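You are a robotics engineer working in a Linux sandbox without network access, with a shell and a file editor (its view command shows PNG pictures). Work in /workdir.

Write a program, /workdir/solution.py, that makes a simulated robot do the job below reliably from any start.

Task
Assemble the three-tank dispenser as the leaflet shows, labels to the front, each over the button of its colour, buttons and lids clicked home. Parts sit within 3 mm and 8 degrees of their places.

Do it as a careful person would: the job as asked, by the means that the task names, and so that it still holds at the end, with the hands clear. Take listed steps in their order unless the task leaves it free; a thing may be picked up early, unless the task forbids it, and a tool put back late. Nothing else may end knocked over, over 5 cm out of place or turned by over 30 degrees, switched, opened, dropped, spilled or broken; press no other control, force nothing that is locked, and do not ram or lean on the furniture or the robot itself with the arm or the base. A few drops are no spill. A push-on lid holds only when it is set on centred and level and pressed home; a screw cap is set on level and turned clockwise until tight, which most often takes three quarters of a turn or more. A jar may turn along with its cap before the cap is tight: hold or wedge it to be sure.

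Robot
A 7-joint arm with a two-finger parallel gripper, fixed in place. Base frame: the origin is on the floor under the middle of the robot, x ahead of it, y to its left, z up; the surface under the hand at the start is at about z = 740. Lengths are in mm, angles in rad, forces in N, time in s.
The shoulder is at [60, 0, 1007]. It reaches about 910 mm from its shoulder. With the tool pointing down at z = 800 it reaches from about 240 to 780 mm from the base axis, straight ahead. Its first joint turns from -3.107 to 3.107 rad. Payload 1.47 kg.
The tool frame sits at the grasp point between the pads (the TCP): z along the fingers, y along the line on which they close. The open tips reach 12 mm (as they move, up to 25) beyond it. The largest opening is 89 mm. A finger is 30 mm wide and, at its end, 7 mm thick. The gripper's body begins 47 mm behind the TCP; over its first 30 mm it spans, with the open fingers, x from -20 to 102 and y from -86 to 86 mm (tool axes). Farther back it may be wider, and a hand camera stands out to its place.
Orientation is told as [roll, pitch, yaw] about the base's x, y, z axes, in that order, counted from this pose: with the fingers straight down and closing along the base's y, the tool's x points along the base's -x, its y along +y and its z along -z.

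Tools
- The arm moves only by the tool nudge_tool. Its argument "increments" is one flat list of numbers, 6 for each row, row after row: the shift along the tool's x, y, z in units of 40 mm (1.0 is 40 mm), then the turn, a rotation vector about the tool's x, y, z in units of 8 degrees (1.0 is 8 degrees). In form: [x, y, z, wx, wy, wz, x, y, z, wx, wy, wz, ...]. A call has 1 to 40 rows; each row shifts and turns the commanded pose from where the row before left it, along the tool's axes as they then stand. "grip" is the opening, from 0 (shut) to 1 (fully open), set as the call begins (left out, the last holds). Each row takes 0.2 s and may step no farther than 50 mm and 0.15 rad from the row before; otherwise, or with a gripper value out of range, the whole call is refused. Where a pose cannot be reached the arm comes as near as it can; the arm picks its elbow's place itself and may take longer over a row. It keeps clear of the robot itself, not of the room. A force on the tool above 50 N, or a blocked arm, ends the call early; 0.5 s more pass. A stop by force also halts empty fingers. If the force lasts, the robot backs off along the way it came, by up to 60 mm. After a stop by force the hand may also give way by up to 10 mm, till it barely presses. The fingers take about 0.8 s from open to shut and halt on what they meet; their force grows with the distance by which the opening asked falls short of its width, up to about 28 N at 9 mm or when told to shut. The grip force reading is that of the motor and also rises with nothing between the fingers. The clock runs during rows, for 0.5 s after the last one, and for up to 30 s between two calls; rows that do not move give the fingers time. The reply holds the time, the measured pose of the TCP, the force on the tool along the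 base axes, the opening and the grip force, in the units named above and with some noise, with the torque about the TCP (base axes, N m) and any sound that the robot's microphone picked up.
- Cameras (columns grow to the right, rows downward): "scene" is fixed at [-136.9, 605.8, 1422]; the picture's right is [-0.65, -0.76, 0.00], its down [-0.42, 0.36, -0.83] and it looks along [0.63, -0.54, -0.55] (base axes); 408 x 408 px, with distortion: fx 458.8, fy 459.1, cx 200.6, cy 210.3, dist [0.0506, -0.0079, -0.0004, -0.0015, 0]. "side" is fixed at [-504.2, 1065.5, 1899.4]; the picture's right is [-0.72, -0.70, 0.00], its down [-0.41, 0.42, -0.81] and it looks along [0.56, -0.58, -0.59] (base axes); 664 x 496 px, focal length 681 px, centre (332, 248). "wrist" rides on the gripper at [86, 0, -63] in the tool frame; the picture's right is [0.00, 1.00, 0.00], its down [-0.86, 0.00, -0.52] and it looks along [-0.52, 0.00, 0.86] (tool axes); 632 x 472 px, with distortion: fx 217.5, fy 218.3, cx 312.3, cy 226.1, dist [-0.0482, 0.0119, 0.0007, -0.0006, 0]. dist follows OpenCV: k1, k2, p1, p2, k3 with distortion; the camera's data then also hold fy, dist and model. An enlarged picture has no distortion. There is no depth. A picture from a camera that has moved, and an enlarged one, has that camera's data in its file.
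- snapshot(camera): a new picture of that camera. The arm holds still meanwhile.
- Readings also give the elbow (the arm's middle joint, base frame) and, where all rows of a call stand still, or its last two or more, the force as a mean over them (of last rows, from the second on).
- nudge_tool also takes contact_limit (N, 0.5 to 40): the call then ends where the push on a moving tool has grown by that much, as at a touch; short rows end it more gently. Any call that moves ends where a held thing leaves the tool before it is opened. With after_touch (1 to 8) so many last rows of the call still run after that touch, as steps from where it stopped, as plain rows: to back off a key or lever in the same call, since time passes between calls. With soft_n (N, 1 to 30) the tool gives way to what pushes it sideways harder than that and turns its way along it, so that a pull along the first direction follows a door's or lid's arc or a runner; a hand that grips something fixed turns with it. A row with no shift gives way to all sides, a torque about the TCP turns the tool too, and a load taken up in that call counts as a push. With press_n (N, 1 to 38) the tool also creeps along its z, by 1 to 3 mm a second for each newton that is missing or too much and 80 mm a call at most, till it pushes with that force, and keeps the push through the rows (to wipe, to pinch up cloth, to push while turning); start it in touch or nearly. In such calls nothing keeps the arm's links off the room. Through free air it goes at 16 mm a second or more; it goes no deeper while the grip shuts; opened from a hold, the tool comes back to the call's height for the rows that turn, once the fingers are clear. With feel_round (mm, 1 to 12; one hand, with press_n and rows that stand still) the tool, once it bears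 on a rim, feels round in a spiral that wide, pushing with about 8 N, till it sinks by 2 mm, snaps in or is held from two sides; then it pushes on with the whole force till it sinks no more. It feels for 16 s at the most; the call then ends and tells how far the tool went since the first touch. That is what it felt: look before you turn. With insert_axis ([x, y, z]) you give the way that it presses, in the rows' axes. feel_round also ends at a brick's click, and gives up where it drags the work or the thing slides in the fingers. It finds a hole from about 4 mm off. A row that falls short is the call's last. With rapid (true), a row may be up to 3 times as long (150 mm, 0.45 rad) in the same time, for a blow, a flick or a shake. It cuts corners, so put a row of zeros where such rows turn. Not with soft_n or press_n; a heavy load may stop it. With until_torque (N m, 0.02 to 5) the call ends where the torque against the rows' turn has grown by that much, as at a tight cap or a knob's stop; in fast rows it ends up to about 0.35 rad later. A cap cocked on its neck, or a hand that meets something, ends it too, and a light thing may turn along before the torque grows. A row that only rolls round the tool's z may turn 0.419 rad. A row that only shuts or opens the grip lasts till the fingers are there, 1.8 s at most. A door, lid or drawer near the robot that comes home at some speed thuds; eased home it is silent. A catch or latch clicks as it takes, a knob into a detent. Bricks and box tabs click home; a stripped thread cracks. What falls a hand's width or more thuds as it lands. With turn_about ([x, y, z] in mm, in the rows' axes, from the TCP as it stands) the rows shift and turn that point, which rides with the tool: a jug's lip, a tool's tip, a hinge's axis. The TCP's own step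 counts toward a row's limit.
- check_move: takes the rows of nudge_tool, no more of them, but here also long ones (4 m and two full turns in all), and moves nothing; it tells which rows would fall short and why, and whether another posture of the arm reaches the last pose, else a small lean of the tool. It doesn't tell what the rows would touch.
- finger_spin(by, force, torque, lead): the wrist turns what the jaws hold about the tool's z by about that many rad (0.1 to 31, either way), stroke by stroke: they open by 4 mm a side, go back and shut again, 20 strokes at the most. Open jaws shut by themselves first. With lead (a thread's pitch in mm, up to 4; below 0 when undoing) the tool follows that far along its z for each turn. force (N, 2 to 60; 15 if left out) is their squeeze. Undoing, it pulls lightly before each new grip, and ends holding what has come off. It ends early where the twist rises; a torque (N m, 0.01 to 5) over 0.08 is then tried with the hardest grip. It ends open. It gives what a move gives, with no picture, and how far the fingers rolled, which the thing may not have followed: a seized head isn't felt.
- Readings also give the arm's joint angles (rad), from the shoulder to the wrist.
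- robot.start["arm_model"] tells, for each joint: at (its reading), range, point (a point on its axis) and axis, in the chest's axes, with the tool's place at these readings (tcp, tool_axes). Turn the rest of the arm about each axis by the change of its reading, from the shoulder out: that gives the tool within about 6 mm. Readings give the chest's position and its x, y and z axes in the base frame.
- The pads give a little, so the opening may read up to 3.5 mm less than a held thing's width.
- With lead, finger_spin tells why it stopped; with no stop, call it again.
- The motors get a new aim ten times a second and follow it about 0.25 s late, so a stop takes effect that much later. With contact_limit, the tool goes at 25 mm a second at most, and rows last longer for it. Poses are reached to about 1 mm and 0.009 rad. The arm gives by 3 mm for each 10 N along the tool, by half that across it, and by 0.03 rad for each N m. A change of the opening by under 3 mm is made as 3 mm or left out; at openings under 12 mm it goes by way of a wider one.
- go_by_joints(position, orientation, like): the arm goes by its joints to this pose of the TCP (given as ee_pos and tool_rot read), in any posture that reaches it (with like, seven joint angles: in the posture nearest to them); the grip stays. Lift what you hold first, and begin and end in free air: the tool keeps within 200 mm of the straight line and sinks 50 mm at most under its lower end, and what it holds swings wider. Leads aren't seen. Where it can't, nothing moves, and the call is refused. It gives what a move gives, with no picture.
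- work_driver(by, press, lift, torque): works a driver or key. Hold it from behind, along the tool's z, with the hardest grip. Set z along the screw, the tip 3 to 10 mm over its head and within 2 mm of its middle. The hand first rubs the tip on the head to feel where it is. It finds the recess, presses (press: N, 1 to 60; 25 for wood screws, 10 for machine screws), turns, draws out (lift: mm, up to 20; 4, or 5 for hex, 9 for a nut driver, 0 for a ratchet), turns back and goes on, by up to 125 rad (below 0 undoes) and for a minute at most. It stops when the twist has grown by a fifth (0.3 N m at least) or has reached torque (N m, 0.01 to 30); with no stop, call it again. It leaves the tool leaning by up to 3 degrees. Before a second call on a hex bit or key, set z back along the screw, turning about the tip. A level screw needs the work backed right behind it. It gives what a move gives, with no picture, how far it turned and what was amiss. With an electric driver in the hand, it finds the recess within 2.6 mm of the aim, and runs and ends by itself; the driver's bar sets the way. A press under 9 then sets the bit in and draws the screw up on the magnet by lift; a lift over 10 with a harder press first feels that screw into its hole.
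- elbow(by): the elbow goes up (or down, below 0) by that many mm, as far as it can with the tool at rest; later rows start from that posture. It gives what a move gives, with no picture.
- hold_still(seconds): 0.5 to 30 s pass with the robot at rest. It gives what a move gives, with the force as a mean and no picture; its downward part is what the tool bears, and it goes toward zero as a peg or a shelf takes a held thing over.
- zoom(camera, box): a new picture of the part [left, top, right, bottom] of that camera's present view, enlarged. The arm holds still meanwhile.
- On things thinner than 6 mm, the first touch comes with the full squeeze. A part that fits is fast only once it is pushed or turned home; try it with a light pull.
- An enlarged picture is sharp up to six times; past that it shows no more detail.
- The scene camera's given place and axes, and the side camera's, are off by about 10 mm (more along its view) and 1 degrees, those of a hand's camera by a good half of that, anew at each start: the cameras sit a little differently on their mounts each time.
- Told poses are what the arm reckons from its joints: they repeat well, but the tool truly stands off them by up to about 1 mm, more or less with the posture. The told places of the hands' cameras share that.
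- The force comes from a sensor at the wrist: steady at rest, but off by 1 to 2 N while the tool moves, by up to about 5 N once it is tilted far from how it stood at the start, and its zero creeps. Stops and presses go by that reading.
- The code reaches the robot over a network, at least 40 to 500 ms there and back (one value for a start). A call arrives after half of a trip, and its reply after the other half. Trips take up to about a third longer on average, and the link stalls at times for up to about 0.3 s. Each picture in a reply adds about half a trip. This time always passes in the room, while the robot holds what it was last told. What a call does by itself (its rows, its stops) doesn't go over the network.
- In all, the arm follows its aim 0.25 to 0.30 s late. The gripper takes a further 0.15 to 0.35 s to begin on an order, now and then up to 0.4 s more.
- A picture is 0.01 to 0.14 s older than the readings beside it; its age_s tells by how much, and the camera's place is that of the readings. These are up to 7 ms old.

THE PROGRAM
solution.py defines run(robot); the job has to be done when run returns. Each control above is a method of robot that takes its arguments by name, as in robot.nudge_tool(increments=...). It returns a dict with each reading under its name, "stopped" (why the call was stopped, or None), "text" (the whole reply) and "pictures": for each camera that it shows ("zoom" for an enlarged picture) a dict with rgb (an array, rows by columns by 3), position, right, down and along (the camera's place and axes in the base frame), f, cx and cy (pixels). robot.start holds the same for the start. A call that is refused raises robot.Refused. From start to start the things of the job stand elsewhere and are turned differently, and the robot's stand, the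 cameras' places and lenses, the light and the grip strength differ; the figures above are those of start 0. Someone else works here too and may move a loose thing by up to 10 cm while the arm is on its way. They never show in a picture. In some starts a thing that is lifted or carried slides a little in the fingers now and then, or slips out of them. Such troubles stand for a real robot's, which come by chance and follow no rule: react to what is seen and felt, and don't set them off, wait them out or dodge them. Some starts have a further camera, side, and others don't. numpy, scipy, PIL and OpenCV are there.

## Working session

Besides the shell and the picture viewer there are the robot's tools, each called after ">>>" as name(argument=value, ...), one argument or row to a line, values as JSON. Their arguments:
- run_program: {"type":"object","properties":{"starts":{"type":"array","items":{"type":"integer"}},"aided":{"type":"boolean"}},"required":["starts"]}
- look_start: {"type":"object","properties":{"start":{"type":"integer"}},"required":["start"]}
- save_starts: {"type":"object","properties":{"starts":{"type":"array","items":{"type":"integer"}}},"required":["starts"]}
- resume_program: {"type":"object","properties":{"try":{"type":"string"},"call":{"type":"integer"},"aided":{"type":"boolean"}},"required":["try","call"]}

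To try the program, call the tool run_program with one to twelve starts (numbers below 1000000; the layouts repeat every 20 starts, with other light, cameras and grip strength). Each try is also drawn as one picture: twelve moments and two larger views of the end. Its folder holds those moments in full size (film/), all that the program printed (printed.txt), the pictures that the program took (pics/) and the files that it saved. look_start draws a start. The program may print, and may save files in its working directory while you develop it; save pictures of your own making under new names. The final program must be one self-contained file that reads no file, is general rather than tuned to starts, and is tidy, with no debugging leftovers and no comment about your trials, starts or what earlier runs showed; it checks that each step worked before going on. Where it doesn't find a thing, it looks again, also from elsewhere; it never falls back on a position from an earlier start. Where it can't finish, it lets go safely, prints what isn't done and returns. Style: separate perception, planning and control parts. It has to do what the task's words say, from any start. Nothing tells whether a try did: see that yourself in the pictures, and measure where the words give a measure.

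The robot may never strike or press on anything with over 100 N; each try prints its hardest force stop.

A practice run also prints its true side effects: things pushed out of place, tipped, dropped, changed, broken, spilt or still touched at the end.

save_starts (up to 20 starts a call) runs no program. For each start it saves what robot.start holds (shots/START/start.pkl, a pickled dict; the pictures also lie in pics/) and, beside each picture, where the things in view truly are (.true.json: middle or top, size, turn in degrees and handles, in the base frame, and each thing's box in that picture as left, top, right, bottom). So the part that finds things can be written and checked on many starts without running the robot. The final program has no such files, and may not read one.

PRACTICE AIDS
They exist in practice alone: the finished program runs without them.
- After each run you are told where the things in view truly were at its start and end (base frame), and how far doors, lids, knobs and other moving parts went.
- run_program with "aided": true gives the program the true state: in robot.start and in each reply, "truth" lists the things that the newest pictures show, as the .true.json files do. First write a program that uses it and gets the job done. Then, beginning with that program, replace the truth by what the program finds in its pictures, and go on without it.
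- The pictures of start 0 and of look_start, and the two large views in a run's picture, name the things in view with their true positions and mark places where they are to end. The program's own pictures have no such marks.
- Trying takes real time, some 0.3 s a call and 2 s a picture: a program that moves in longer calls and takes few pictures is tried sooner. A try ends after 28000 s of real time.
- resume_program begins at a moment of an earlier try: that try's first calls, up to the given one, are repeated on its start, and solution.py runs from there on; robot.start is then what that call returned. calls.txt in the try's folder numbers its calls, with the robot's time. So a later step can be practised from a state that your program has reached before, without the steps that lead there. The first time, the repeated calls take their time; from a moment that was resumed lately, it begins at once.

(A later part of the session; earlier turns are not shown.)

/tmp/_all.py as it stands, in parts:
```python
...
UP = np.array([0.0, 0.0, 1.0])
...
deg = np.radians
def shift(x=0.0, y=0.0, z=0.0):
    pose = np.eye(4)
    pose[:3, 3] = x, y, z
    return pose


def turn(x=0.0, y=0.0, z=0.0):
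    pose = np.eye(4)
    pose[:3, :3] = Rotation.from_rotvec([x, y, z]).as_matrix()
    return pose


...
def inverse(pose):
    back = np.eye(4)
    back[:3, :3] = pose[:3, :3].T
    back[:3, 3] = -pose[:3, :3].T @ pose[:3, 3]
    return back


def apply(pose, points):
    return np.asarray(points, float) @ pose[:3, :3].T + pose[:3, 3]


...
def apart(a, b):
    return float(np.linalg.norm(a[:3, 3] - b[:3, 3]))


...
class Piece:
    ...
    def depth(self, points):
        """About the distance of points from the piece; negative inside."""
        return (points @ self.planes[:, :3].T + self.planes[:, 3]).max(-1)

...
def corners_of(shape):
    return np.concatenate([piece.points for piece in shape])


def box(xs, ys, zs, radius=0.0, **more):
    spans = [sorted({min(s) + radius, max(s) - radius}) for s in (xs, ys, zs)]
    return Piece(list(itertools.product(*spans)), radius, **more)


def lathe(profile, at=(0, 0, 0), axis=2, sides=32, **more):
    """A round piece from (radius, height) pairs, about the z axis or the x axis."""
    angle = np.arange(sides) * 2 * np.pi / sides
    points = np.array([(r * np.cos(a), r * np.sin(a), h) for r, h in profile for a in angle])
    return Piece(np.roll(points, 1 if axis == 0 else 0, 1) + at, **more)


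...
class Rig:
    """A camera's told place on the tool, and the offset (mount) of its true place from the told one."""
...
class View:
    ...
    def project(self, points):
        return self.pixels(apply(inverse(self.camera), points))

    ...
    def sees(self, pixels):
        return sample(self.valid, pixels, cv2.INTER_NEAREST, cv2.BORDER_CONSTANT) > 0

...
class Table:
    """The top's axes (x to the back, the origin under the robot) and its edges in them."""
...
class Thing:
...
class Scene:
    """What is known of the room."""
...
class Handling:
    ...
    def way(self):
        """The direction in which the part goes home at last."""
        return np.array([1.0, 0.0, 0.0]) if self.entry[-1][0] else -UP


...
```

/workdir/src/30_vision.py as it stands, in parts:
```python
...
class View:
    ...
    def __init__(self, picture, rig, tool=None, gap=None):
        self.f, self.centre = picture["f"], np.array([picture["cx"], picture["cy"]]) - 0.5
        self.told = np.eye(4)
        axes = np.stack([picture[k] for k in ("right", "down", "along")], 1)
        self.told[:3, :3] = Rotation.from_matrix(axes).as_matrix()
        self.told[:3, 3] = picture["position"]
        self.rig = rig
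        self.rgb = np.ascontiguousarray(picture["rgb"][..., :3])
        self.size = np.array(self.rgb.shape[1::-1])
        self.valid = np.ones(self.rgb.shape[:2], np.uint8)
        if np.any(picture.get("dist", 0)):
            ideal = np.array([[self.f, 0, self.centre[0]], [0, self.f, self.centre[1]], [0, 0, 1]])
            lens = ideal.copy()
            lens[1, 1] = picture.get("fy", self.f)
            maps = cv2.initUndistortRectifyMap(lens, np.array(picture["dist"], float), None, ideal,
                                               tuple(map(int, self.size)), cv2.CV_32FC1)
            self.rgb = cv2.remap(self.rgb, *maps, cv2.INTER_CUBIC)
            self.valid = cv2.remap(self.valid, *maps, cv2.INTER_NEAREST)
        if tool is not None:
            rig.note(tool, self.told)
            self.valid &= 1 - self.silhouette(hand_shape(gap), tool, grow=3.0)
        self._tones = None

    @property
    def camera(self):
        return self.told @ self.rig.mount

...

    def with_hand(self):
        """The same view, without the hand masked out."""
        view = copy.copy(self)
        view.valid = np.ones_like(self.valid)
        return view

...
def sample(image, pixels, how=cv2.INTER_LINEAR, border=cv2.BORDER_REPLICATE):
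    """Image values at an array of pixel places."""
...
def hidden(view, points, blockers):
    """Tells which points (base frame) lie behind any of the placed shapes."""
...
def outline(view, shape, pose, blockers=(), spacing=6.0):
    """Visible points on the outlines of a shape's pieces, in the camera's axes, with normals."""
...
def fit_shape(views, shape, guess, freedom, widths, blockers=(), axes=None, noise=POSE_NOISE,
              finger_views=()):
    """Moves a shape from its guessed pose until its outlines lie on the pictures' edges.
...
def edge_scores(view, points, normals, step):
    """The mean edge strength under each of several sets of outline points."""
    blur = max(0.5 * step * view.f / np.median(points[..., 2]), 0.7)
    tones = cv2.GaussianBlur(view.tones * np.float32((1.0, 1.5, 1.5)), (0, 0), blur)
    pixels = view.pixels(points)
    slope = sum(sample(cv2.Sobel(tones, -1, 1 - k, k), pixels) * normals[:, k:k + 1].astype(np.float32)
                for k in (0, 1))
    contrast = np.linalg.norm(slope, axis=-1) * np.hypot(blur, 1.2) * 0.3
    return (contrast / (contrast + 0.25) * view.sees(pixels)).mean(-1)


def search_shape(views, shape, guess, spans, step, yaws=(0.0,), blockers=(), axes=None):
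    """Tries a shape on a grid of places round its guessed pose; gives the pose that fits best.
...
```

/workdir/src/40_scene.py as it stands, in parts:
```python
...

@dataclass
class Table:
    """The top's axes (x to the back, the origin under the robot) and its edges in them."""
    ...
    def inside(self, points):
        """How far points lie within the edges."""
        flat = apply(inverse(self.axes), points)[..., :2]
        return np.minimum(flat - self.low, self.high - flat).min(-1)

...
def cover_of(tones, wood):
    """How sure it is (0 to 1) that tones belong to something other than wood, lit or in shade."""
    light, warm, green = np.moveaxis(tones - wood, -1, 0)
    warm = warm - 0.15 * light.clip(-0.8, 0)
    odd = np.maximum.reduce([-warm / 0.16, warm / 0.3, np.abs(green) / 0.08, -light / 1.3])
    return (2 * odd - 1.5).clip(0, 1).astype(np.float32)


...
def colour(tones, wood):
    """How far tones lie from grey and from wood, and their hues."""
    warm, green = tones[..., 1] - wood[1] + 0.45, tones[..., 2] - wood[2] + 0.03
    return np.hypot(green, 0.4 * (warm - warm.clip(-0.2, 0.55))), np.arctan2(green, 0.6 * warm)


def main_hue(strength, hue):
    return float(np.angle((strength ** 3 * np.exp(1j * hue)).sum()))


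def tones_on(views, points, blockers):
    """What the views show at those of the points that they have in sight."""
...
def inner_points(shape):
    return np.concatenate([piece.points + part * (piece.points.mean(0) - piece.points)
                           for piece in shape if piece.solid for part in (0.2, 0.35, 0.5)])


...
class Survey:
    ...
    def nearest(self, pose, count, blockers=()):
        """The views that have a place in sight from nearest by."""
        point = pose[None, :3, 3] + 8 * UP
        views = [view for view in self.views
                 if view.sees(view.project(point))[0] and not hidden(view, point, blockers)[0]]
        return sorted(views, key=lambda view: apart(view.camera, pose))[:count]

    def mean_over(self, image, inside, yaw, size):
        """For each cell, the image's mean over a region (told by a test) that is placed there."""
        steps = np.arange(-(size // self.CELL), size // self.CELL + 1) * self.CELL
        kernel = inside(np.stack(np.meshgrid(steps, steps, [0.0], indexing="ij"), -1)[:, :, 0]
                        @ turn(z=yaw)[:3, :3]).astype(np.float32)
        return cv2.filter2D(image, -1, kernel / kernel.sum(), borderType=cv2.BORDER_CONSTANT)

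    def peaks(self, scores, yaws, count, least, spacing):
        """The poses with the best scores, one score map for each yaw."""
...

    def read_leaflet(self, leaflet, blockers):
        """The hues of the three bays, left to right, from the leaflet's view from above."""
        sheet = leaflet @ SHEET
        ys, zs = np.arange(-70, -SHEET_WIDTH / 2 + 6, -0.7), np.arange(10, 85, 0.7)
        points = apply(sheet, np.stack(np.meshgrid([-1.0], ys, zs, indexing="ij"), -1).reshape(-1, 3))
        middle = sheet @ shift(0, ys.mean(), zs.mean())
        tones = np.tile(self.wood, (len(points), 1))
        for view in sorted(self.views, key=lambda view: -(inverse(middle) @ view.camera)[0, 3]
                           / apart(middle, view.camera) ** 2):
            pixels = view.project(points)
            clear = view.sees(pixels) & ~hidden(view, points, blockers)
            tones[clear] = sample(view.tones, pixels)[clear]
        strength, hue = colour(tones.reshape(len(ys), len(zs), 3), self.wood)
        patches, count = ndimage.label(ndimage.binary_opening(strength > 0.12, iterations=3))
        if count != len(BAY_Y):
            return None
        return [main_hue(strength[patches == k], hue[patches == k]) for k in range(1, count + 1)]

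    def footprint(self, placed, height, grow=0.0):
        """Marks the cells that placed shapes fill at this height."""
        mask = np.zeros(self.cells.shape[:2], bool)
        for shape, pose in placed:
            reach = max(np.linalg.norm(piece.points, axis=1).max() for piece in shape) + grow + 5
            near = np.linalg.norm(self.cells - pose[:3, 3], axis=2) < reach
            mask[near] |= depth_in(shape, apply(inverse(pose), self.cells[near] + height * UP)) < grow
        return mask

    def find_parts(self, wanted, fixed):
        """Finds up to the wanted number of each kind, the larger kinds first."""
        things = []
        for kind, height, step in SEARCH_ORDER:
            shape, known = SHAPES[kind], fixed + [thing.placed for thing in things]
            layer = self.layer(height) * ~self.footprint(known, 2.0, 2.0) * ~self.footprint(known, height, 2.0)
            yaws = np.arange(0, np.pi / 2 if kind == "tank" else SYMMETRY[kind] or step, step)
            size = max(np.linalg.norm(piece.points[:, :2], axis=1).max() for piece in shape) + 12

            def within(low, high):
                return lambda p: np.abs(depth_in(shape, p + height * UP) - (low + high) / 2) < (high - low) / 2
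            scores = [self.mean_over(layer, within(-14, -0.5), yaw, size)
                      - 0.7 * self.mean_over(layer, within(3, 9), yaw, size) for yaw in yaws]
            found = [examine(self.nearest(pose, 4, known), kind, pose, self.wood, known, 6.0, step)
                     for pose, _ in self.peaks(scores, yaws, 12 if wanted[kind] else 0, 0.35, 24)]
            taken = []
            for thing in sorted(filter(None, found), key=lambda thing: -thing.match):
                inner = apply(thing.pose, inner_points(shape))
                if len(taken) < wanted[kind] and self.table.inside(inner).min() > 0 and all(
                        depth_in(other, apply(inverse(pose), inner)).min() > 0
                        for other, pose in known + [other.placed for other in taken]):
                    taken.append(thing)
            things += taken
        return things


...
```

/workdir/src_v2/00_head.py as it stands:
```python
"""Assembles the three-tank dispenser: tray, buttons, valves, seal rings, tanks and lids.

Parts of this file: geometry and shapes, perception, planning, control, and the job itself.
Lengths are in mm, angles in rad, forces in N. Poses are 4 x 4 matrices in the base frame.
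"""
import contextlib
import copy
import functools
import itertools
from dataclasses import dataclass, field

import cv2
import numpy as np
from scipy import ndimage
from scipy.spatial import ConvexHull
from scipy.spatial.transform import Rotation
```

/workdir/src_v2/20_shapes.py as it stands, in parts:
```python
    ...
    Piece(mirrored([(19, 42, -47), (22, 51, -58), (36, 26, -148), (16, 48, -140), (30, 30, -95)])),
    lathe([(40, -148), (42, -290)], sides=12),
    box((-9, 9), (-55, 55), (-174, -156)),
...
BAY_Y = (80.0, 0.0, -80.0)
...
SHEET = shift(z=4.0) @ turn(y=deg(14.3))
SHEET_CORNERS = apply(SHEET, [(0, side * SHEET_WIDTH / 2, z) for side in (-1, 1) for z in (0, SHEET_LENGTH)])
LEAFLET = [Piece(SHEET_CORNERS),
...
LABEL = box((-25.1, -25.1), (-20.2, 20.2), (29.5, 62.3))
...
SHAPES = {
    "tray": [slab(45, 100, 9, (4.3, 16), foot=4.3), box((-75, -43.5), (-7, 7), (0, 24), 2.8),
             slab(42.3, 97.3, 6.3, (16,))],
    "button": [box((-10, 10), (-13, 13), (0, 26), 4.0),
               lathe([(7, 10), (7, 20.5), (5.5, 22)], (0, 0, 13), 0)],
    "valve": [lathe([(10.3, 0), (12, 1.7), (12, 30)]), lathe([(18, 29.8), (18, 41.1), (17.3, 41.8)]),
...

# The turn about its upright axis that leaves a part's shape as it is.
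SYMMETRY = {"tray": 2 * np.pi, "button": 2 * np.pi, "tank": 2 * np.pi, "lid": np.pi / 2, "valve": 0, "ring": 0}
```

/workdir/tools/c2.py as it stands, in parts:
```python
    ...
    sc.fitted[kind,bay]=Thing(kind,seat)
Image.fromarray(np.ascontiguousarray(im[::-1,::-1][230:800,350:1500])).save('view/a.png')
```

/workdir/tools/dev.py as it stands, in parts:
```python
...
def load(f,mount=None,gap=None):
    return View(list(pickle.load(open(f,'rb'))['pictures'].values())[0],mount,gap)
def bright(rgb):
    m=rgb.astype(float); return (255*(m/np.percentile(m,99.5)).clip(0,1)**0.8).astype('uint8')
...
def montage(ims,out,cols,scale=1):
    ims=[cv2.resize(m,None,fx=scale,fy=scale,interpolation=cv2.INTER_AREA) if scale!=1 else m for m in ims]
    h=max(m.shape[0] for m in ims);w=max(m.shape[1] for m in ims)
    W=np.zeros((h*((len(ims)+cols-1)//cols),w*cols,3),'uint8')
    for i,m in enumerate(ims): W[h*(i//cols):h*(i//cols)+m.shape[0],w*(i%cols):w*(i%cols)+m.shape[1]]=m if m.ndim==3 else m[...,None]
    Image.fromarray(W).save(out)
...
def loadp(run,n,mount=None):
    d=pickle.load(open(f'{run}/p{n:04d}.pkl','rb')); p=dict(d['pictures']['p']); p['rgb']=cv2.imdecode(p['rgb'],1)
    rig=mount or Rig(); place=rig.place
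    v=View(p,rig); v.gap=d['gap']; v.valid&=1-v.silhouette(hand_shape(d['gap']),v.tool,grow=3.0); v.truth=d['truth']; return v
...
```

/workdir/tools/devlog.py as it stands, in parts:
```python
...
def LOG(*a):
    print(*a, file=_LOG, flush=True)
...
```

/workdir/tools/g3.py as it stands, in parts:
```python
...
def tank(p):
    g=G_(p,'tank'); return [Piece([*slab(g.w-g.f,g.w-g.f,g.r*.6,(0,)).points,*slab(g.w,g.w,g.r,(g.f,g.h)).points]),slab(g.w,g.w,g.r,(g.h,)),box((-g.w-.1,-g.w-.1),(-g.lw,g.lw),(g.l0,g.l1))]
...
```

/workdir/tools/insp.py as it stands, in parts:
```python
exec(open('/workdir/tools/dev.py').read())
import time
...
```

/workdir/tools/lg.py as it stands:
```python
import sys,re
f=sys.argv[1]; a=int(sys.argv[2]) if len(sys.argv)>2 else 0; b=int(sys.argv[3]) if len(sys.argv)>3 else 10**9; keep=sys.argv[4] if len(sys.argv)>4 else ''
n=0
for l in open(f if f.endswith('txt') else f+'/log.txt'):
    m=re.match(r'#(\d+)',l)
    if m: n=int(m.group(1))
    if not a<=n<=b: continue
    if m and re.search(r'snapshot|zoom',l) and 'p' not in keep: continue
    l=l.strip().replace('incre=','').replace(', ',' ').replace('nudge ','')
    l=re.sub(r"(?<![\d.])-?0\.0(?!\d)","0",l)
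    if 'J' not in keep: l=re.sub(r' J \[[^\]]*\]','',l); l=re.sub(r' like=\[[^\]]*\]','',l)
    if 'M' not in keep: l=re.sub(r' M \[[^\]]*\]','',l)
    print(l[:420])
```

View /workdir/runs/019_start7/film.png

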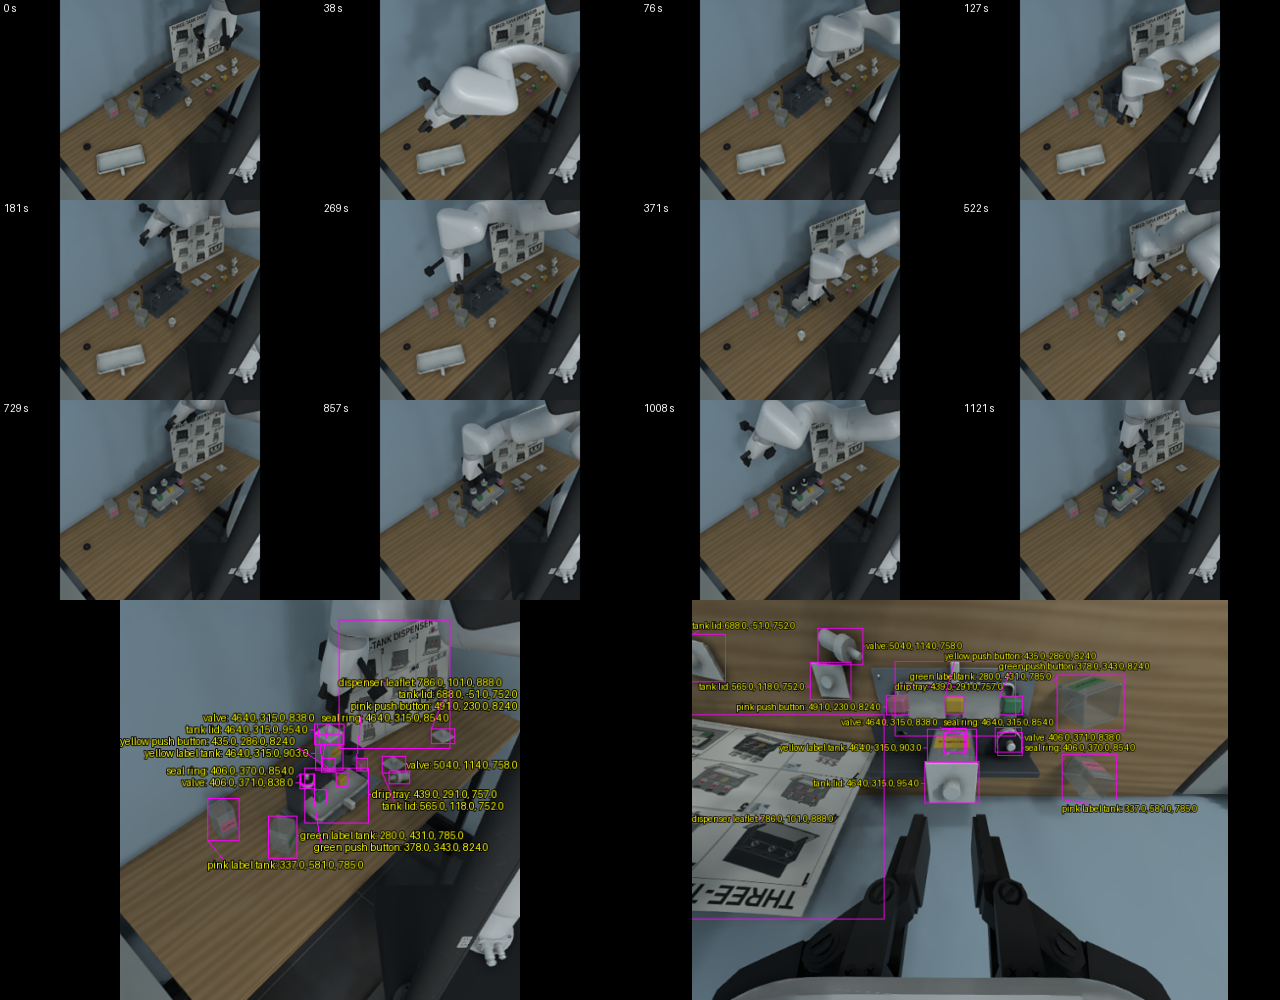

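```bash
cd /workdir; sed -n '80,110p' runs/019_start2/log.txt > /tmp/a.txt; python3 tools/lg.py /tmp/a.txt 0 100000 M | cut -c1-200; echo; grep -n "left the tool" runs/019_start7/log.txt | grep "#" | sed 's/J \[[^]]*\]//' | cut -c1-260; grep -n "CAL" runs/019_start7/log.txt; awk '/===== tank 0/,/===== lid/' runs/019_start7/log.txt | grep -v "^#" | cut -c1-200
```

```text
seat 0.89 18 [ 0.32 -0.08 -0.26  0.   -0.   -0.  ]
#83 [-0.2 -0.1 0.4 0.1 0 0 1] -> 139.1 [266.4 -55.5 787.3] [-0.2 7.7 -0.1] F [0.1 -0.1 -0.7] M [0 0.06 0.01] gap 14.0 27.5
#84 [0 0 0 0 0 0 2] -> 140.4 [266.4 -55.4 787.3] [-0.2 7.7 -0.1] F [0.08 -0.09 -0.74] M [0.01 0.06 0] gap 14.0 27.9
#85 [-94.2 0.4 -12.1 0 0 0 12] conta=6.0 -> 145.1 [362.1 -56.3 785.8] [-0.2 7.7 -0.1] F [0 -0.2 -0.9] M [0.02 0.06 -0.01] gap 14.0 27.8
#86 [-0.4 0.6 -0.2 -0.1 0.1 0.1 1] -> 146.1 [362.7 -55.2 786.7] [-0.1 7.8 -0.6] F [0.1 -0.1 -0.9] M [0.01 0.06 0] gap 14.0 27.7
#87 [-0.2 -0.1 0.4 0 0.1 -0.2 1] -> 147.2 [362.5 -55.2 785.1] [-0.2 7.9 -0.1] F [0.1 -0.1 -0.8] M [0.01 0.07 0] gap 14.0 28.1
#88 [-0.1 -0.1 -0.6 0 0 0.1 1] -> 148.2 [362.7 -55.3 786.2] [-0.2 7.9 -0.1] F [0.1 -0.2 -1.0] M [0.04 0.06 0] gap 14.0 28.2
#89 [-2.3 0 15.8 0 0 0 7] conta=3.0 -> 150.0 [363.9 -55.2 780.6] [-0.1 7.8 0] F [0.3 -0.2 -0.9] M [0.03 0.08 0] gap 14.0 28.1 stopped in row 5: the force on the tool changed by as much as was aske
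lowered [-3.96  0.13  6.61]
#90 [-0.2 0 1.5 0 0 0 3] -> 151.5 [363.8 -55.4 779.5] [-0.5 7.7 -0.1] F [-0.15 -0.14 0.87] M [-0.15 0.01 -0.02] gap 14.0 28.3
#91 [1.2 1.1 -7.0 -0.1 0.3 0.3 1] -> 152.7 [362.9 -54.0 786.0] [0 8.3 -0.5] F [0.4 0 -1.0] M [0.02 0.1 -0.01] gap 14.0 27.3
#92 [-2.3 0 15.8 0 0 0 7] conta=3.0 -> 154.6 [364.1 -54.4 779.5] [-0.4 8.1 -0.7] F [0 -0.4 -0.4] M [-0.02 -0.02 -0.01] gap 14.0 27.8 stopped in row 5: the force on the tool changed by as much as was a
lowered [-3.76  0.93  5.51]
#93 [-0.2 0 1.5 0 0 0 3] -> 156.0 [363.7 -54.1 778.8] [-0.7 8.0 -0.8] F [-0.06 -0.53 2.62] M [-0.34 -0.18 -0.05] gap 14.0 28.5
#94 [1.6 1.0 -8.1 -0.3 0 -0.4 1] -> 157.2 [362.3 -53.3 785.9] [0.4 8.4 -0.2] F [0.2 -0.1 -1.0] M [0.01 0.08 0] gap 14.0 27.5
#95 [-2.3 0 15.8 0 0 0 7] conta=3.0 -> 158.8 [362.3 -53.2 781.6] [0.3 8.4 -0.2] F [-0.1 -0.1 -0.8] M [0.01 0.04 0] gap 14.0 27.7 stopped in row 4: the force on the tool changed by as much as was aske
lowered [-5.56  2.13  7.61]
#96 [-0.2 0 1.5 0 0 0 3] -> 160.3 [362.6 -53.1 780.2] [0.6 8.2 -0.2] F [-0.14 -0.38 0.43] M [0.11 -0.01 -0.02] gap 14.0 28.0
#97 [-0.4 -0.9 -6.3 0.3 -0.2 0.1 1] -> 161.3 [363.5 -54.5 786.4] [-0.1 8.4 -0.3] F [0 -0.1 -1.0] M [0.01 0.05 0] gap 14.0 27.4
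#98 [-2.3 0 15.8 0 0 0 7] conta=3.0 -> 163.6 [364.7 -54.6 774.0] [-0.2 8.2 -0.3] F [0.1 -0.1 -0.3] M [-0.04 0.02 0.01] gap 14.0 28.1 stopped in row 7: the force on the tool changed by as much as was a
lowered [-3.16  0.73  0.01]
#99 [-8.9 0 -1.3 0 0 0 4] conta=5.0 -> 165.3 [367.3 -54.4 774.0] [-0.1 8.4 -0.1] F [-0.7 0.2 -0.5] M [0 0.04 0.08] gap 14.0 27.9 stopped in row 4: the force on the tool changed by as much as was aske
felt [ 0.56 -0.93 -0.01]
#100 [-3.0 0.1 -0.5 0 0 0 3] -> 166.7 [367.5 -54.5 774.0] [-0.1 8.5 -0.1] F [-7.07 0.15 3.98] M [0.03 -0.01 0.14] gap 14.0 27.8
#101 [1.9 0.1 -0.9 0 0 0 3] -> 168.2 [367.4 -54.0 774.7] [-0.2 8.5 -0.1] F [-2.89 0.07 -1.08] M [-0.01 0.09 0.11] gap 14.0 28.0
driven: short 0.5 force 7.2 clicks 0 side [ 0.46 -1.33 -0.71]
#102 [0 0 0 0 0 0 1] grip=0.26 -> 169.9 [368.9 -53.8 774.8] [0.2 8.2 0] F [-1.17 -0.04 -0.45] M [0.03 0 0] gap 23.2 0.1
#104 [-1.4 -1.6 -121.4 -0.1 -8.4 -0.1 7] -> 172.5 [386.2 -55.6 895.9] [-0.1 -0.2 0] F [-0.3 -0.3 -0.3] M [0.04 -0.03 -0.01] gap 23.2 0
seat 0.85 656 [ 0.01  0.01 -0.13 -0.   -0.    0.05]
placed tray (0.89 1.0 0.41 0.01) 291 [-0.03  0.68  0.35  0.11  0.03  0.05] True

59:#67 nudge incre=[38.1, -70.5, -17.9, 0.4, -0.1, -263.7, 40] -> 126.7 [248.2, 295.2, 825.8] [-0.1, -0.2, -30.0] F [0.2, 0.2, 0.1] M [-0.03, 0.03, -0.01] gap 0.0 22.4  stopped in row 31: the held thing left the tool; the commanded pose is
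111:#123 nudge incre=[51.4, 74.7, -18.2, -0.0, -0.0, -45.2, 12] -> 217.0 [234.3, 304.4, 826.6] [0.0, 0.1, 18.3] F [0.1, 0.3, 0.4] M [-0.03, 0.01, 0.01] gap 0.0 22.8  stopped in row 6: the held thing left the tool; the commanded pose is 
415:#381 nudge incre=[-142.8, 347.1, -112.3, -0.1, 0.1, -14.7, 35] -> 671.6 [497.5, 128.6, 827.6] [0.1, 0.2, 44.4] F [-0.5, 0.7, 0.4] M [-0.09, -0.07, -0.02] gap 0.0 22.9  stopped in row 22: the held thing left the tool; the commanded pose is
42:CAL [ 4.17  2.65  6.28 -0.23 -0.06 -0.15] [ 86.4   -0.03 -63.5 ] [463.19 314.8  740.14] 44.99439802764934 [ 93.23  22.6  -53.17]
===== tank 0
TROUBLE missing tank 0
===== tank 1
PICK tank [280.81 430.94 740.14] cost 0.28 gap 64 [280.81 430.94 827.76   0.    -0.    66.68]
  seen (0.91, 1.0, 0.19, 0.0) [-0.47  0.12  0.   -0.   -0.    0.05]
TROUBLE tank 1 the tank is no longer where it was
===== tank 1
SURVEY [('tank', [281.0, 431.0], 0.87), ('tank', [376.0, 470.0], 0.86), ('tank', [337.0, 581.0], 0.83), ('lid', [688.0, -51.0], 0.86), ('lid', [611.0, 58.0], 0.84), ('lid', [564.0, 119.0], 0.83), ('ri
PICK tank [375.67 469.71 740.14] cost 1.06 gap 64 [375.67 469.71 827.76   0.    -0.   -31.12]
  seen (0.88, 1.0, 0.2, 0.0) [-0.01 -0.49  0.    0.    0.   -0.06]
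  seen (0.85, 1.0, 0.16, 0.0) [-0.12 -0.38  0.    0.    0.    0.14]
  gripped 0.74 183 [0.28 0.12 0.16 0.   0.   0.02]
  hold 0.8 171 [-0.2   0.73 -0.01  1.09  0.14  0.05] | slid 0.72 183 [-0.3   1.77 -0.18  3.37  0.22 -0.07]
  seat 0.93 103 [-0.03  0.07  0.24 -0.    0.   -0.06]
  felt [-0.26 -0.21 -0.05]
  driven: short -0.1 force 8.0 clicks 0 side [ 0.14 -0.41  0.05]
  seat 0.7 524 [-0.22 -0.07 -0.39 -0.   -0.    0.04]
  placed tank (0.73, 0.98, 0.25, 0.0) 341 [ 0.25 -0.63  0.05  0.03  0.51  0.08] True
===== lid 1
```

```bash
cd /workdir; cat >> tools/dev.py <<'EOF'
def state(r,n=None):
    fs=sorted(glob.glob(r+'/state*.pkl')); f=fs[0] if n is None else [f for f in fs if int(f[-8:-4])<=n][-1]
    d=pickle.load(open(f,'rb')); rig=Rig(); rig.place,rig.mount,rig._readings=d['rig']
    sc=Scene(Table(*d['table']),d['housing'],d['leaflet'],d['wood'],[Thing(*t) for t in d['loose']],{k:Thing(*t) for k,t in d['fitted'].items()})
    return d,rig,sc
def surveys(r):
    """picture numbers of each survey"""
    out=[];cur=[]
    for l in open(r+'/log.txt'):
        m=re.match(r'#(\d+) zoom (\[[^\]]*\])',l)
        if m and m.group(2) in ('[6, 57, 322, 293]','[310, 57, 626, 293]'): cur.append(int(m.group(1)))
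        if l.startswith('SURVEY'): out.append(cur); cur=[]
    return out
EOF
grep -m3 zoom runs/019_start7/log.txt | cut -c1-60; cat > /tmp/a.py <<'EOF'
exec(open('/workdir/tools/dev.py').read())
r='runs/019_start7'; SS=surveys(r); print([len(s) for s in SS]); d,rig,sc=state(r)
ims=[]
for t in sc.loose:
    if t.kind!='tank': continue
    for n in SS[0]+SS[5]:
        v=loadp(r,n,rig); p=v.project(t.corners)
        if v.sees(p).all():
            c=p.mean(0).astype(int); im=cv2.getRectSubPix(bright(v.rgb),(150,150),(float(c[0]),float(c[1]))); cv2.putText(im,str(n),(2,12),0,0.4,(255,255,0)); ims.append(im)
montage(ims,'view/a.png',8)
EOF
python3 /tmp/a.py
```

```text
#4 zoom [6, 57, 322, 293] T valve [630.0, -113.0, 770.0] rel
#5 zoom [310, 57, 626, 293] T valve [630.0, -113.0, 770.0] r
#11 zoom [6, 57, 322, 293] T green push button [521.0, 20.0,
[16, 16, 16, 16, 16, 16, 16]
```

View /workdir/view/a.png

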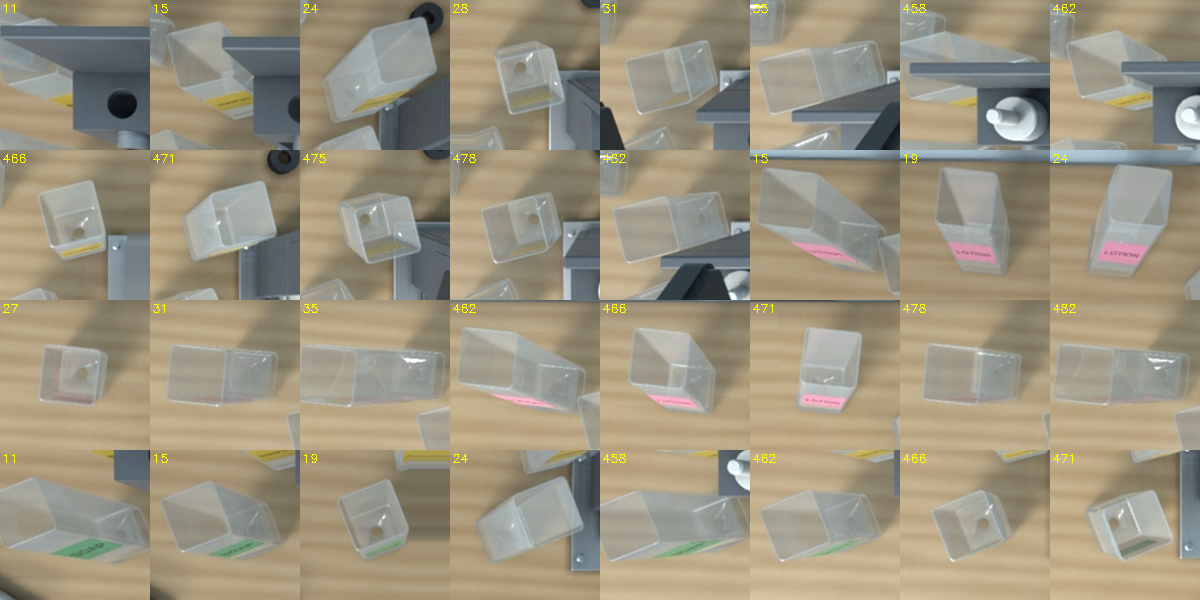

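```bash
cd /workdir; python3 - <<'EOF'
def sub(f, a, b):
    s=open(f).read(); assert s.count(a)==1, (f,a,s.count(a)); open(f,'w').write(s.replace(a,b))
def cut(f, a, b, new):
    s=open(f).read(); i=s.index(a); j=s.index(b,i) if b else len(s); open(f,'w').write(s[:i]+new+s[j:])

f='src/20_shapes.py'
sub(f,'lathe([(40, -148), (42, -290)], sides=12),','lathe([(40, -148), (50, -260), (50, -315)], sides=12),')
cut(f,'# The turn about its upright axis',None,'''TANK_HEIGHT, TRAY_FLOOR = 90.0, 2.7
TANK_HOLE = [lathe([(6.5, 0)])]

# The tray with the room that there is in it.
OPEN_TRAY = [box((-45, 45), (-100, 100), (0, TRAY_FLOOR)), SHAPES["tray"][1],
             *(box((side * 42.3, side * 45), (-100, 100), (0, 16)) for side in (-1, 1)),
             *(box((-45, 45), (side * 97.3, side * 100), (0, 16)) for side in (-1, 1))]

# The tilts about its y axis at which a part can rest (0: as it stands in the dispenser), each with
# the turn about the vertical that leaves its shape as it is (0: any turn). Both are in degrees.
RESTS = {"tray": {0: 360}, "button": {0: 360, -90: 90}, "valve": {0: 0, 78: 360}, "ring": {0: 0, 90: 180},
         "tank": {0: 90, 90: 360, 180: 90}, "lid": {0: 90, 141: 360, 180: 90}}


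@functools.lru_cache(maxsize=None)
def resting(kind, tilt):
    """A part's pose at this tilt, in level axes on the surface under its middle."""
    if not tilt:
        return np.eye(4)
    pose = turn(y=deg(tilt))
    xs = apply(pose, corners_of(SHAPES[kind]))[:, 0]
    low = min(apply(pose, piece.points)[:, 2].min() - piece.radius for piece in SHAPES[kind])
    return shift(-(xs.min() + xs.max()) / 2, 0, -low) @ pose

''')

f='src/30_vision.py'
sub(f,"        self._tones = None\n","        self._tones, self._slopes = None, {}\n")
sub(f,'''    def with_hand(self):''','''    def slopes(self, blur):
        """The tones' slopes to the right and downward, at this blur."""
        if blur not in self._slopes:
            tones = cv2.GaussianBlur(self.tones * np.float32((1.0, 1.5, 1.5)), (0, 0), blur)
            self._slopes[blur] = [cv2.Sobel(tones, -1, 1 - k, k) for k in (0, 1)]
        return self._slopes[blur]

    def without(self, placed):
        """The same view, with the outlines of some placed shapes masked out."""
        view = copy.copy(self)
        view.valid = self.valid.copy()
        for shape, pose in placed:
            others = [other for other in placed if other[0] is not shape or other[1] is not pose]
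            for x, y in self.pixels(outline(self, shape, pose, others, 2.0)[0]).round().astype(int):
                cv2.circle(view.valid, (int(x), int(y)), 2, 0, -1)
        return view

    def with_hand(self):''')
sub(f,'''    blur = max(0.5 * step * view.f / np.median(points[..., 2]), 0.7)
    tones = cv2.GaussianBlur(view.tones * np.float32((1.0, 1.5, 1.5)), (0, 0), blur)
    pixels = view.pixels(points)
    slope = sum(sample(cv2.Sobel(tones, -1, 1 - k, k), pixels) * normals[:, k:k + 1].astype(np.float32)
                for k in (0, 1))
''','''    blur = 1.4 ** max(round(np.log(0.5 * step * view.f / np.median(points[..., 2])) / np.log(1.4)), -1)
    pixels = view.pixels(points)
    slope = sum(sample(image, pixels) * normals[:, k:k + 1].astype(np.float32)
                for k, image in enumerate(view.slopes(blur)))
''')

f='src/40_scene.py'
cut(f,'    def read_leaflet(self','    def footprint(','')
cut(f,'    def find_parts(self','@dataclass\nclass Scene','''    def guesses(self, kind, tilt, known):
        """Parts at the places where what fills the table looks most like their section."""
        shape, back = SHAPES[kind], inverse(resting(kind, tilt))
        height = apply(resting(kind, tilt), corners_of(shape))[:, 2].max() / 2 if tilt else SECTION_AT[kind]
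        layer = self.layer(height) * ~self.footprint(known, 2.0, 2.0) * ~self.footprint(known, height, 2.0)
        yaws = deg(np.arange(0, RESTS[kind][tilt] or 1, 5 if kind == "tray" else 15))
        size = np.linalg.norm(apply(resting(kind, tilt), corners_of(shape))[:, :2], axis=1).max() + 16

        def within(low, high):
            return lambda p: np.abs(depth_in(shape, apply(back, p + height * UP)) - (low + high) / 2) < (high - low) / 2
        scores = [self.mean_over(layer, within(-14, -0.5), yaw, size)
                  - 0.6 * self.mean_over(layer, within(3, 9), yaw, size) for yaw in yaws]
        return [lying(kind, ground, tilt) for ground, _ in self.peaks(scores, yaws, 12, 0.35, 24)]

    def find_parts(self, wanted, fixed, fallen):
        """Finds up to the wanted number of each kind on the table, the larger kinds first."""
        things = []
        for kind in filter(wanted.get, SECTION_AT):
            known, found = fixed + [thing.placed for thing in things], []
            for tilt in RESTS[kind] if fallen else [0]:
                period = RESTS[kind][tilt]
                yaws = turns(kind, 4 if kind == "tray" else period / 2 if period <= 90 else 21)
                if period == 360 and kind != "tray":
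                    yaws = np.r_[yaws, yaws + np.pi]
                found += [examine(self.nearest(guess.ground, 4, known), guess, self.wood, known, (6, 6, 0), yaws)
                          for guess in self.guesses(kind, tilt, known)]
            things += self.best_of(found, wanted[kind], known)
        return things

    def search_ledges(self, kind, count, ledges, known):
        """Finds parts by their edges alone, in some boxes (each as its axes and half sizes)."""
        masked, found = functools.lru_cache(maxsize=None)(lambda view: view.without(known)), []
        for axes, spans in ledges:
            tiles = np.ceil(np.array(spans[:2]) / 22).astype(int)
            halves = spans[:2] / tiles
            for cell, tilt in itertools.product(np.ndindex(*tiles), RESTS[kind]):
                ground = axes @ shift(*(2 * np.array(cell) + 1 - tiles) * halves)
                views = [masked(view) for view in self.nearest(ground @ shift(z=12), 4)]
                found.append(examine(views, lying(kind, ground, tilt), self.wood, known, (*halves + 2, spans[2]),
                                     turns(kind, RESTS[kind][tilt] / 2, 1.7), on_ledge=True))
        return self.best_of([thing for thing in found if thing and thing.match > 0.55], count, known)

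    def best_of(self, found, count, known):
        """The things that fit best, of those that are not in each other or in anything known."""
        taken = []
        for thing in sorted(filter(None, found), key=lambda thing: 0.05 * bool(thing.tilt) - thing.match):
            inner = apply(thing.pose, inner_points(SHAPES[thing.kind]))
            others = known + [(SHAPES[other.kind], other.pose) for other in taken]
            if len(taken) < count and self.table.inside(inner).min() > -10 and all(
                    np.mean(depth_in(shape, apply(inverse(pose), inner)) < 0) < 0.04 for shape, pose in others):
                taken.append(thing)
        return taken


# For each kind, the height at which its section is looked for.
SECTION_AT = {"tray": 6.0, "tank": 8.0, "lid": 8.0, "valve": 36.0, "button": 13.0, "ring": 4.0}


def depth_in(shape, points):
    return np.min([piece.depth(points) for piece in shape if piece.solid], 0)


@dataclass(eq=False)
class Thing:
    kind: str
    pose: np.ndarray
    hue: float = None
    tilt: int = 0
    match: float = 0.0

    @property
    def placed(self):
        return OPEN_TRAY if self.kind == "tray" else SHAPES[self.kind], self.pose

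    @property
    def corners(self):
        return apply(self.pose, corners_of(SHAPES[self.kind]))

    @property
    def ground(self):
        """Axes on the surface under it."""
        return self.pose @ inverse(resting(self.kind, self.tilt))

    def at(self, pose):
        return replace(self, pose=pose)


def lying(kind, ground, tilt):
    return Thing(kind, ground @ resting(kind, tilt), tilt=tilt)


def turns(kind, swing, coarse=1.0):
    """The turns to try on a part, up to a swing in degrees either way."""
    count = int(np.ceil(swing / coarse / (2 if kind == "tray" else 7)))
    return deg(np.linspace(-swing, swing, 2 * count + 1))


def examine(views, guess, wood, blockers, spans, yaws, on_ledge=False):
    """The part that the views show near a guessed one, or None. On a ledge it need not lie level."""
    if not views:
        return None
    shape = [piece for piece in SHAPES[guess.kind] if piece is not LABEL]
    guess = guess.at(search_shape(views, shape, guess.pose, spans, 3.0 if on_ledge else 2.0, yaws,
                                  () if on_ledge else blockers, guess.ground))
    freedom = (4, 4, 4 * on_ledge, 0.15 * on_ledge, 0.15 * on_ledge, 0.15 * (len(yaws) > 1))
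    widths = (3, 3, 2, 2, 1.5, 1, 1, 0.7) if on_ledge else (2, 1.5, 1, 1, 0.7)
    fit = fit_shape(views, shape, guess.pose, freedom, widths, blockers, guess.ground)
    return recognise(views, replace(guess, pose=fit.pose, match=fit.match * min(fit.points / 30, 1)), wood, blockers)


def recognise(views, thing, wood, blockers):
    """Gives back a fitted thing if its edges and its colour bear it out; else None."""
    kind, shape = thing.kind, SHAPES[thing.kind]
    tones = tones_on(views, apply(thing.pose, inner_points(shape[:1] if kind == "button" else shape)), blockers)
    if len(tones) < 10:
        return None
    strength, hue = colour(tones, wood)
    light = np.percentile(tones[:, 0], 25 if kind == "ring" else 50) - wood[0]
    thing.notes = (round(float(thing.match), 2), round(float(cover_of(tones, wood).mean()), 2), round(float(light), 2), round(float(np.median(strength)), 2))
    DEBUG.append(thing)
    if (thing.match < (0.35 if kind == "tank" else 0.45) or cover_of(tones, wood).mean() < 0.7
            or (np.median(strength) > 0.13) != (kind == "button") or (light > -0.3 if kind == "ring" else light < -1.0)):
        return None
    return replace(thing, hue=main_hue(strength, hue)) if kind == "button" else thing

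DEBUG = []

def right_end_up(views, tank, blockers):
    """A tank's outline hardly tells its ends apart: turns it round if its hole shows at the other end."""
    ground = tank.ground @ turn(z=np.pi * (tank.tilt == 90))
    other = replace(tank, pose=ground @ resting("tank", 180 - tank.tilt), tilt=180 - tank.tilt)
    shown = [sorted(fit_shape([view], TANK_HOLE, thing.pose, (0.7, 0.7, 0.7, 0, 0, 0), (1, 0.7), blockers).match
                    for view in views)[-2:] for thing in (tank, other)]
    LOG("  hole", tank.tilt, np.round(shown, 2).tolist())
    return max(zip((tank, other), shown), key=lambda pair: np.mean(pair[1]) + 0.2 * (pair[0].tilt == 0))[0]


def read_label(views, tank, wood, blockers):
    """The tank with its front where the views show a label, and with that label's hue if they do."""
    grid = np.array([(-25.0, y, z) for y in np.linspace(-17, 17, 9) for z in (32, 35, 38, 54, 57, 60)])
    best, read = 0.08, replace(tank, hue=None)
    for view, quarter in itertools.product(views, range(4)):
        pose = tank.pose @ turn(z=quarter * np.pi / 2)
        eye = apply(inverse(pose), view.camera[:3, 3]) - grid.mean(0)
        facing = -eye[0] / np.linalg.norm(eye)
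        strength, hue = colour(tones_on([view], apply(pose, grid), blockers), wood)
        share = (strength > 0.11).sum() / len(grid)
        if share > 0.5 and share * facing > best:
            best, read = share * facing, replace(tank, pose=pose, hue=main_hue(strength, hue))
    read.notes = best
    return read


def read_leaflet(views, leaflet, wood, blockers):
    """The hues of the three bays, left to right, from the leaflet's view from above; or None."""
    ys, zs = np.arange(70, -70, -0.7), np.arange(-37, 38, 0.7)
    middle = leaflet @ SHEET_PLAN
    points = apply(middle, np.stack(np.meshgrid([-1.0], ys, zs, indexing="ij"), -1).reshape(-1, 3))
    tones = np.tile(wood, (len(points), 1))
    for view in sorted(views, key=lambda view: -(inverse(middle) @ view.camera)[0, 3] / apart(middle, view.camera) ** 2):
        pixels = view.project(points)
        clear = view.sees(pixels) & ~hidden(view, points, blockers)
        tones[clear] = sample(view.tones, pixels)[clear]
    strength, hue = colour(tones.reshape(len(ys), len(zs), 3), wood)
    patches, count = ndimage.label(ndimage.binary_opening(strength > 0.12, iterations=3))
    if count != len(BAY_Y):
        return None
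    return [main_hue(strength[patches == k], hue[patches == k]) for k in range(1, count + 1)]


''')
sub('src/20_shapes.py','SHEET_CORNERS = apply','SHEET_PLAN = SHEET @ shift(0, -136, 47.5)   # its picture of the dispenser from above\nSHEET_CORNERS = apply')
sub('src/00_head.py','from dataclasses import dataclass, field','from dataclasses import dataclass, field, replace')
EOF
python3 - <<'EOF'
import pickle,glob
for f in sorted(glob.glob('/workdir/runs/019_start7/p04[0-9]*.pkl'))[:40]:
    for t in pickle.load(open(f,'rb'))['truth'] or []:
        if t['name']=='valve' and t['centre'][2]<760: print(t); raise SystemExit
EOF
cat tools/det.py; ls -d runs/*/cal.pkl | tr '\n' ' '
```

```text
{'name': 'valve', 'centre': [504.0, 114.0, 758.0], 'size': [36.0, 36.0, 60.0], 'yaw': -131.0, 'tilt': 78, 'foot_top_z': [729.0, 787.0]}
import sys; sys.path.insert(0,'/workdir/tools')
from dev import *
import time
def check(r,V,S,H,verbose=False):
    t0=time.time(); L=S.find_leaflet(); T=true_things(V); DEBUG.clear()
    fixed=[(HOUSING,H),(LEAFLET,L)]
    F=S.find_parts({k:1 if k=='tray' else 3 for k in SHAPES},fixed)
    hues=S.read_leaflet(L,[fixed[0]]+[t.placed for t in F])
    print(r,len(F),'of',len(T),'leaflet',hues and np.degrees(hues).round(),round(time.time()-t0,1))
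    worst={}
    for t in T:
        c=[f for f in F if f.kind==t.kind and apart(f.pose,t.pose)<12]
        if not c: print('  MISSED',t.name,t.pose[:3,3],[(d.kind,d.notes) for d in DEBUG if apart(d.pose,t.pose)<20]); continue
        f=c[0]; dy=np.degrees(wrap(heading(f.pose)-heading(t.pose),SYMMETRY[t.kind] or 1e-9)); d=np.linalg.norm((f.pose-t.pose)[:2,3])
        if d>2.5 or abs(dy)>4: print('  OFF',t.name,round(d,1),round(dy,1),f.notes)
        worst.setdefault(t.kind,[]).append((f.notes,t.name[0]+str(round(np.degrees(f.hue))) if t.kind in('tank','button') else ''))
    for f in F:
        if not [t for t in T if f.kind==t.kind and apart(f.pose,t.pose)<12]: print('  FALSE',f.kind,f.pose[:3,3],f.notes)
    if verbose:
        for k,v in worst.items(): print('  ',k,np.min([x[0] for x in v],0),np.max([x[0] for x in v],0),' '.join(x[1] for x in v))
        print('   rejected/unused',[(d.kind,)+tuple(map(float,d.notes)) for d in DEBUG if d not in F and d.notes[0]>0.35 and d.notes[1]>0.6])
if __name__=='__main__':
    for r in sys.argv[1:]: check(r,*survey_run(r),True)
runs/013_start1/cal.pkl runs/013_start12/cal.pkl runs/013_start7/cal.pkl runs/013_start9/cal.pkl runs/014_start0/cal.pkl runs/015_start1/cal.pkl runs/015_start2/cal.pkl runs/015_start3/cal.pkl runs/015_start4/cal.pkl runs/015_start5/cal.pkl runs/015_start6/cal.pkl runs/017_start0/cal.pkl runs/017_start5/cal.pkl runs/018_start0/cal.pkl runs/018_start2/cal.pkl runs/018_start5/cal.pkl runs/019_start2/cal.pkl runs/019_start7/cal.pkl 
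```

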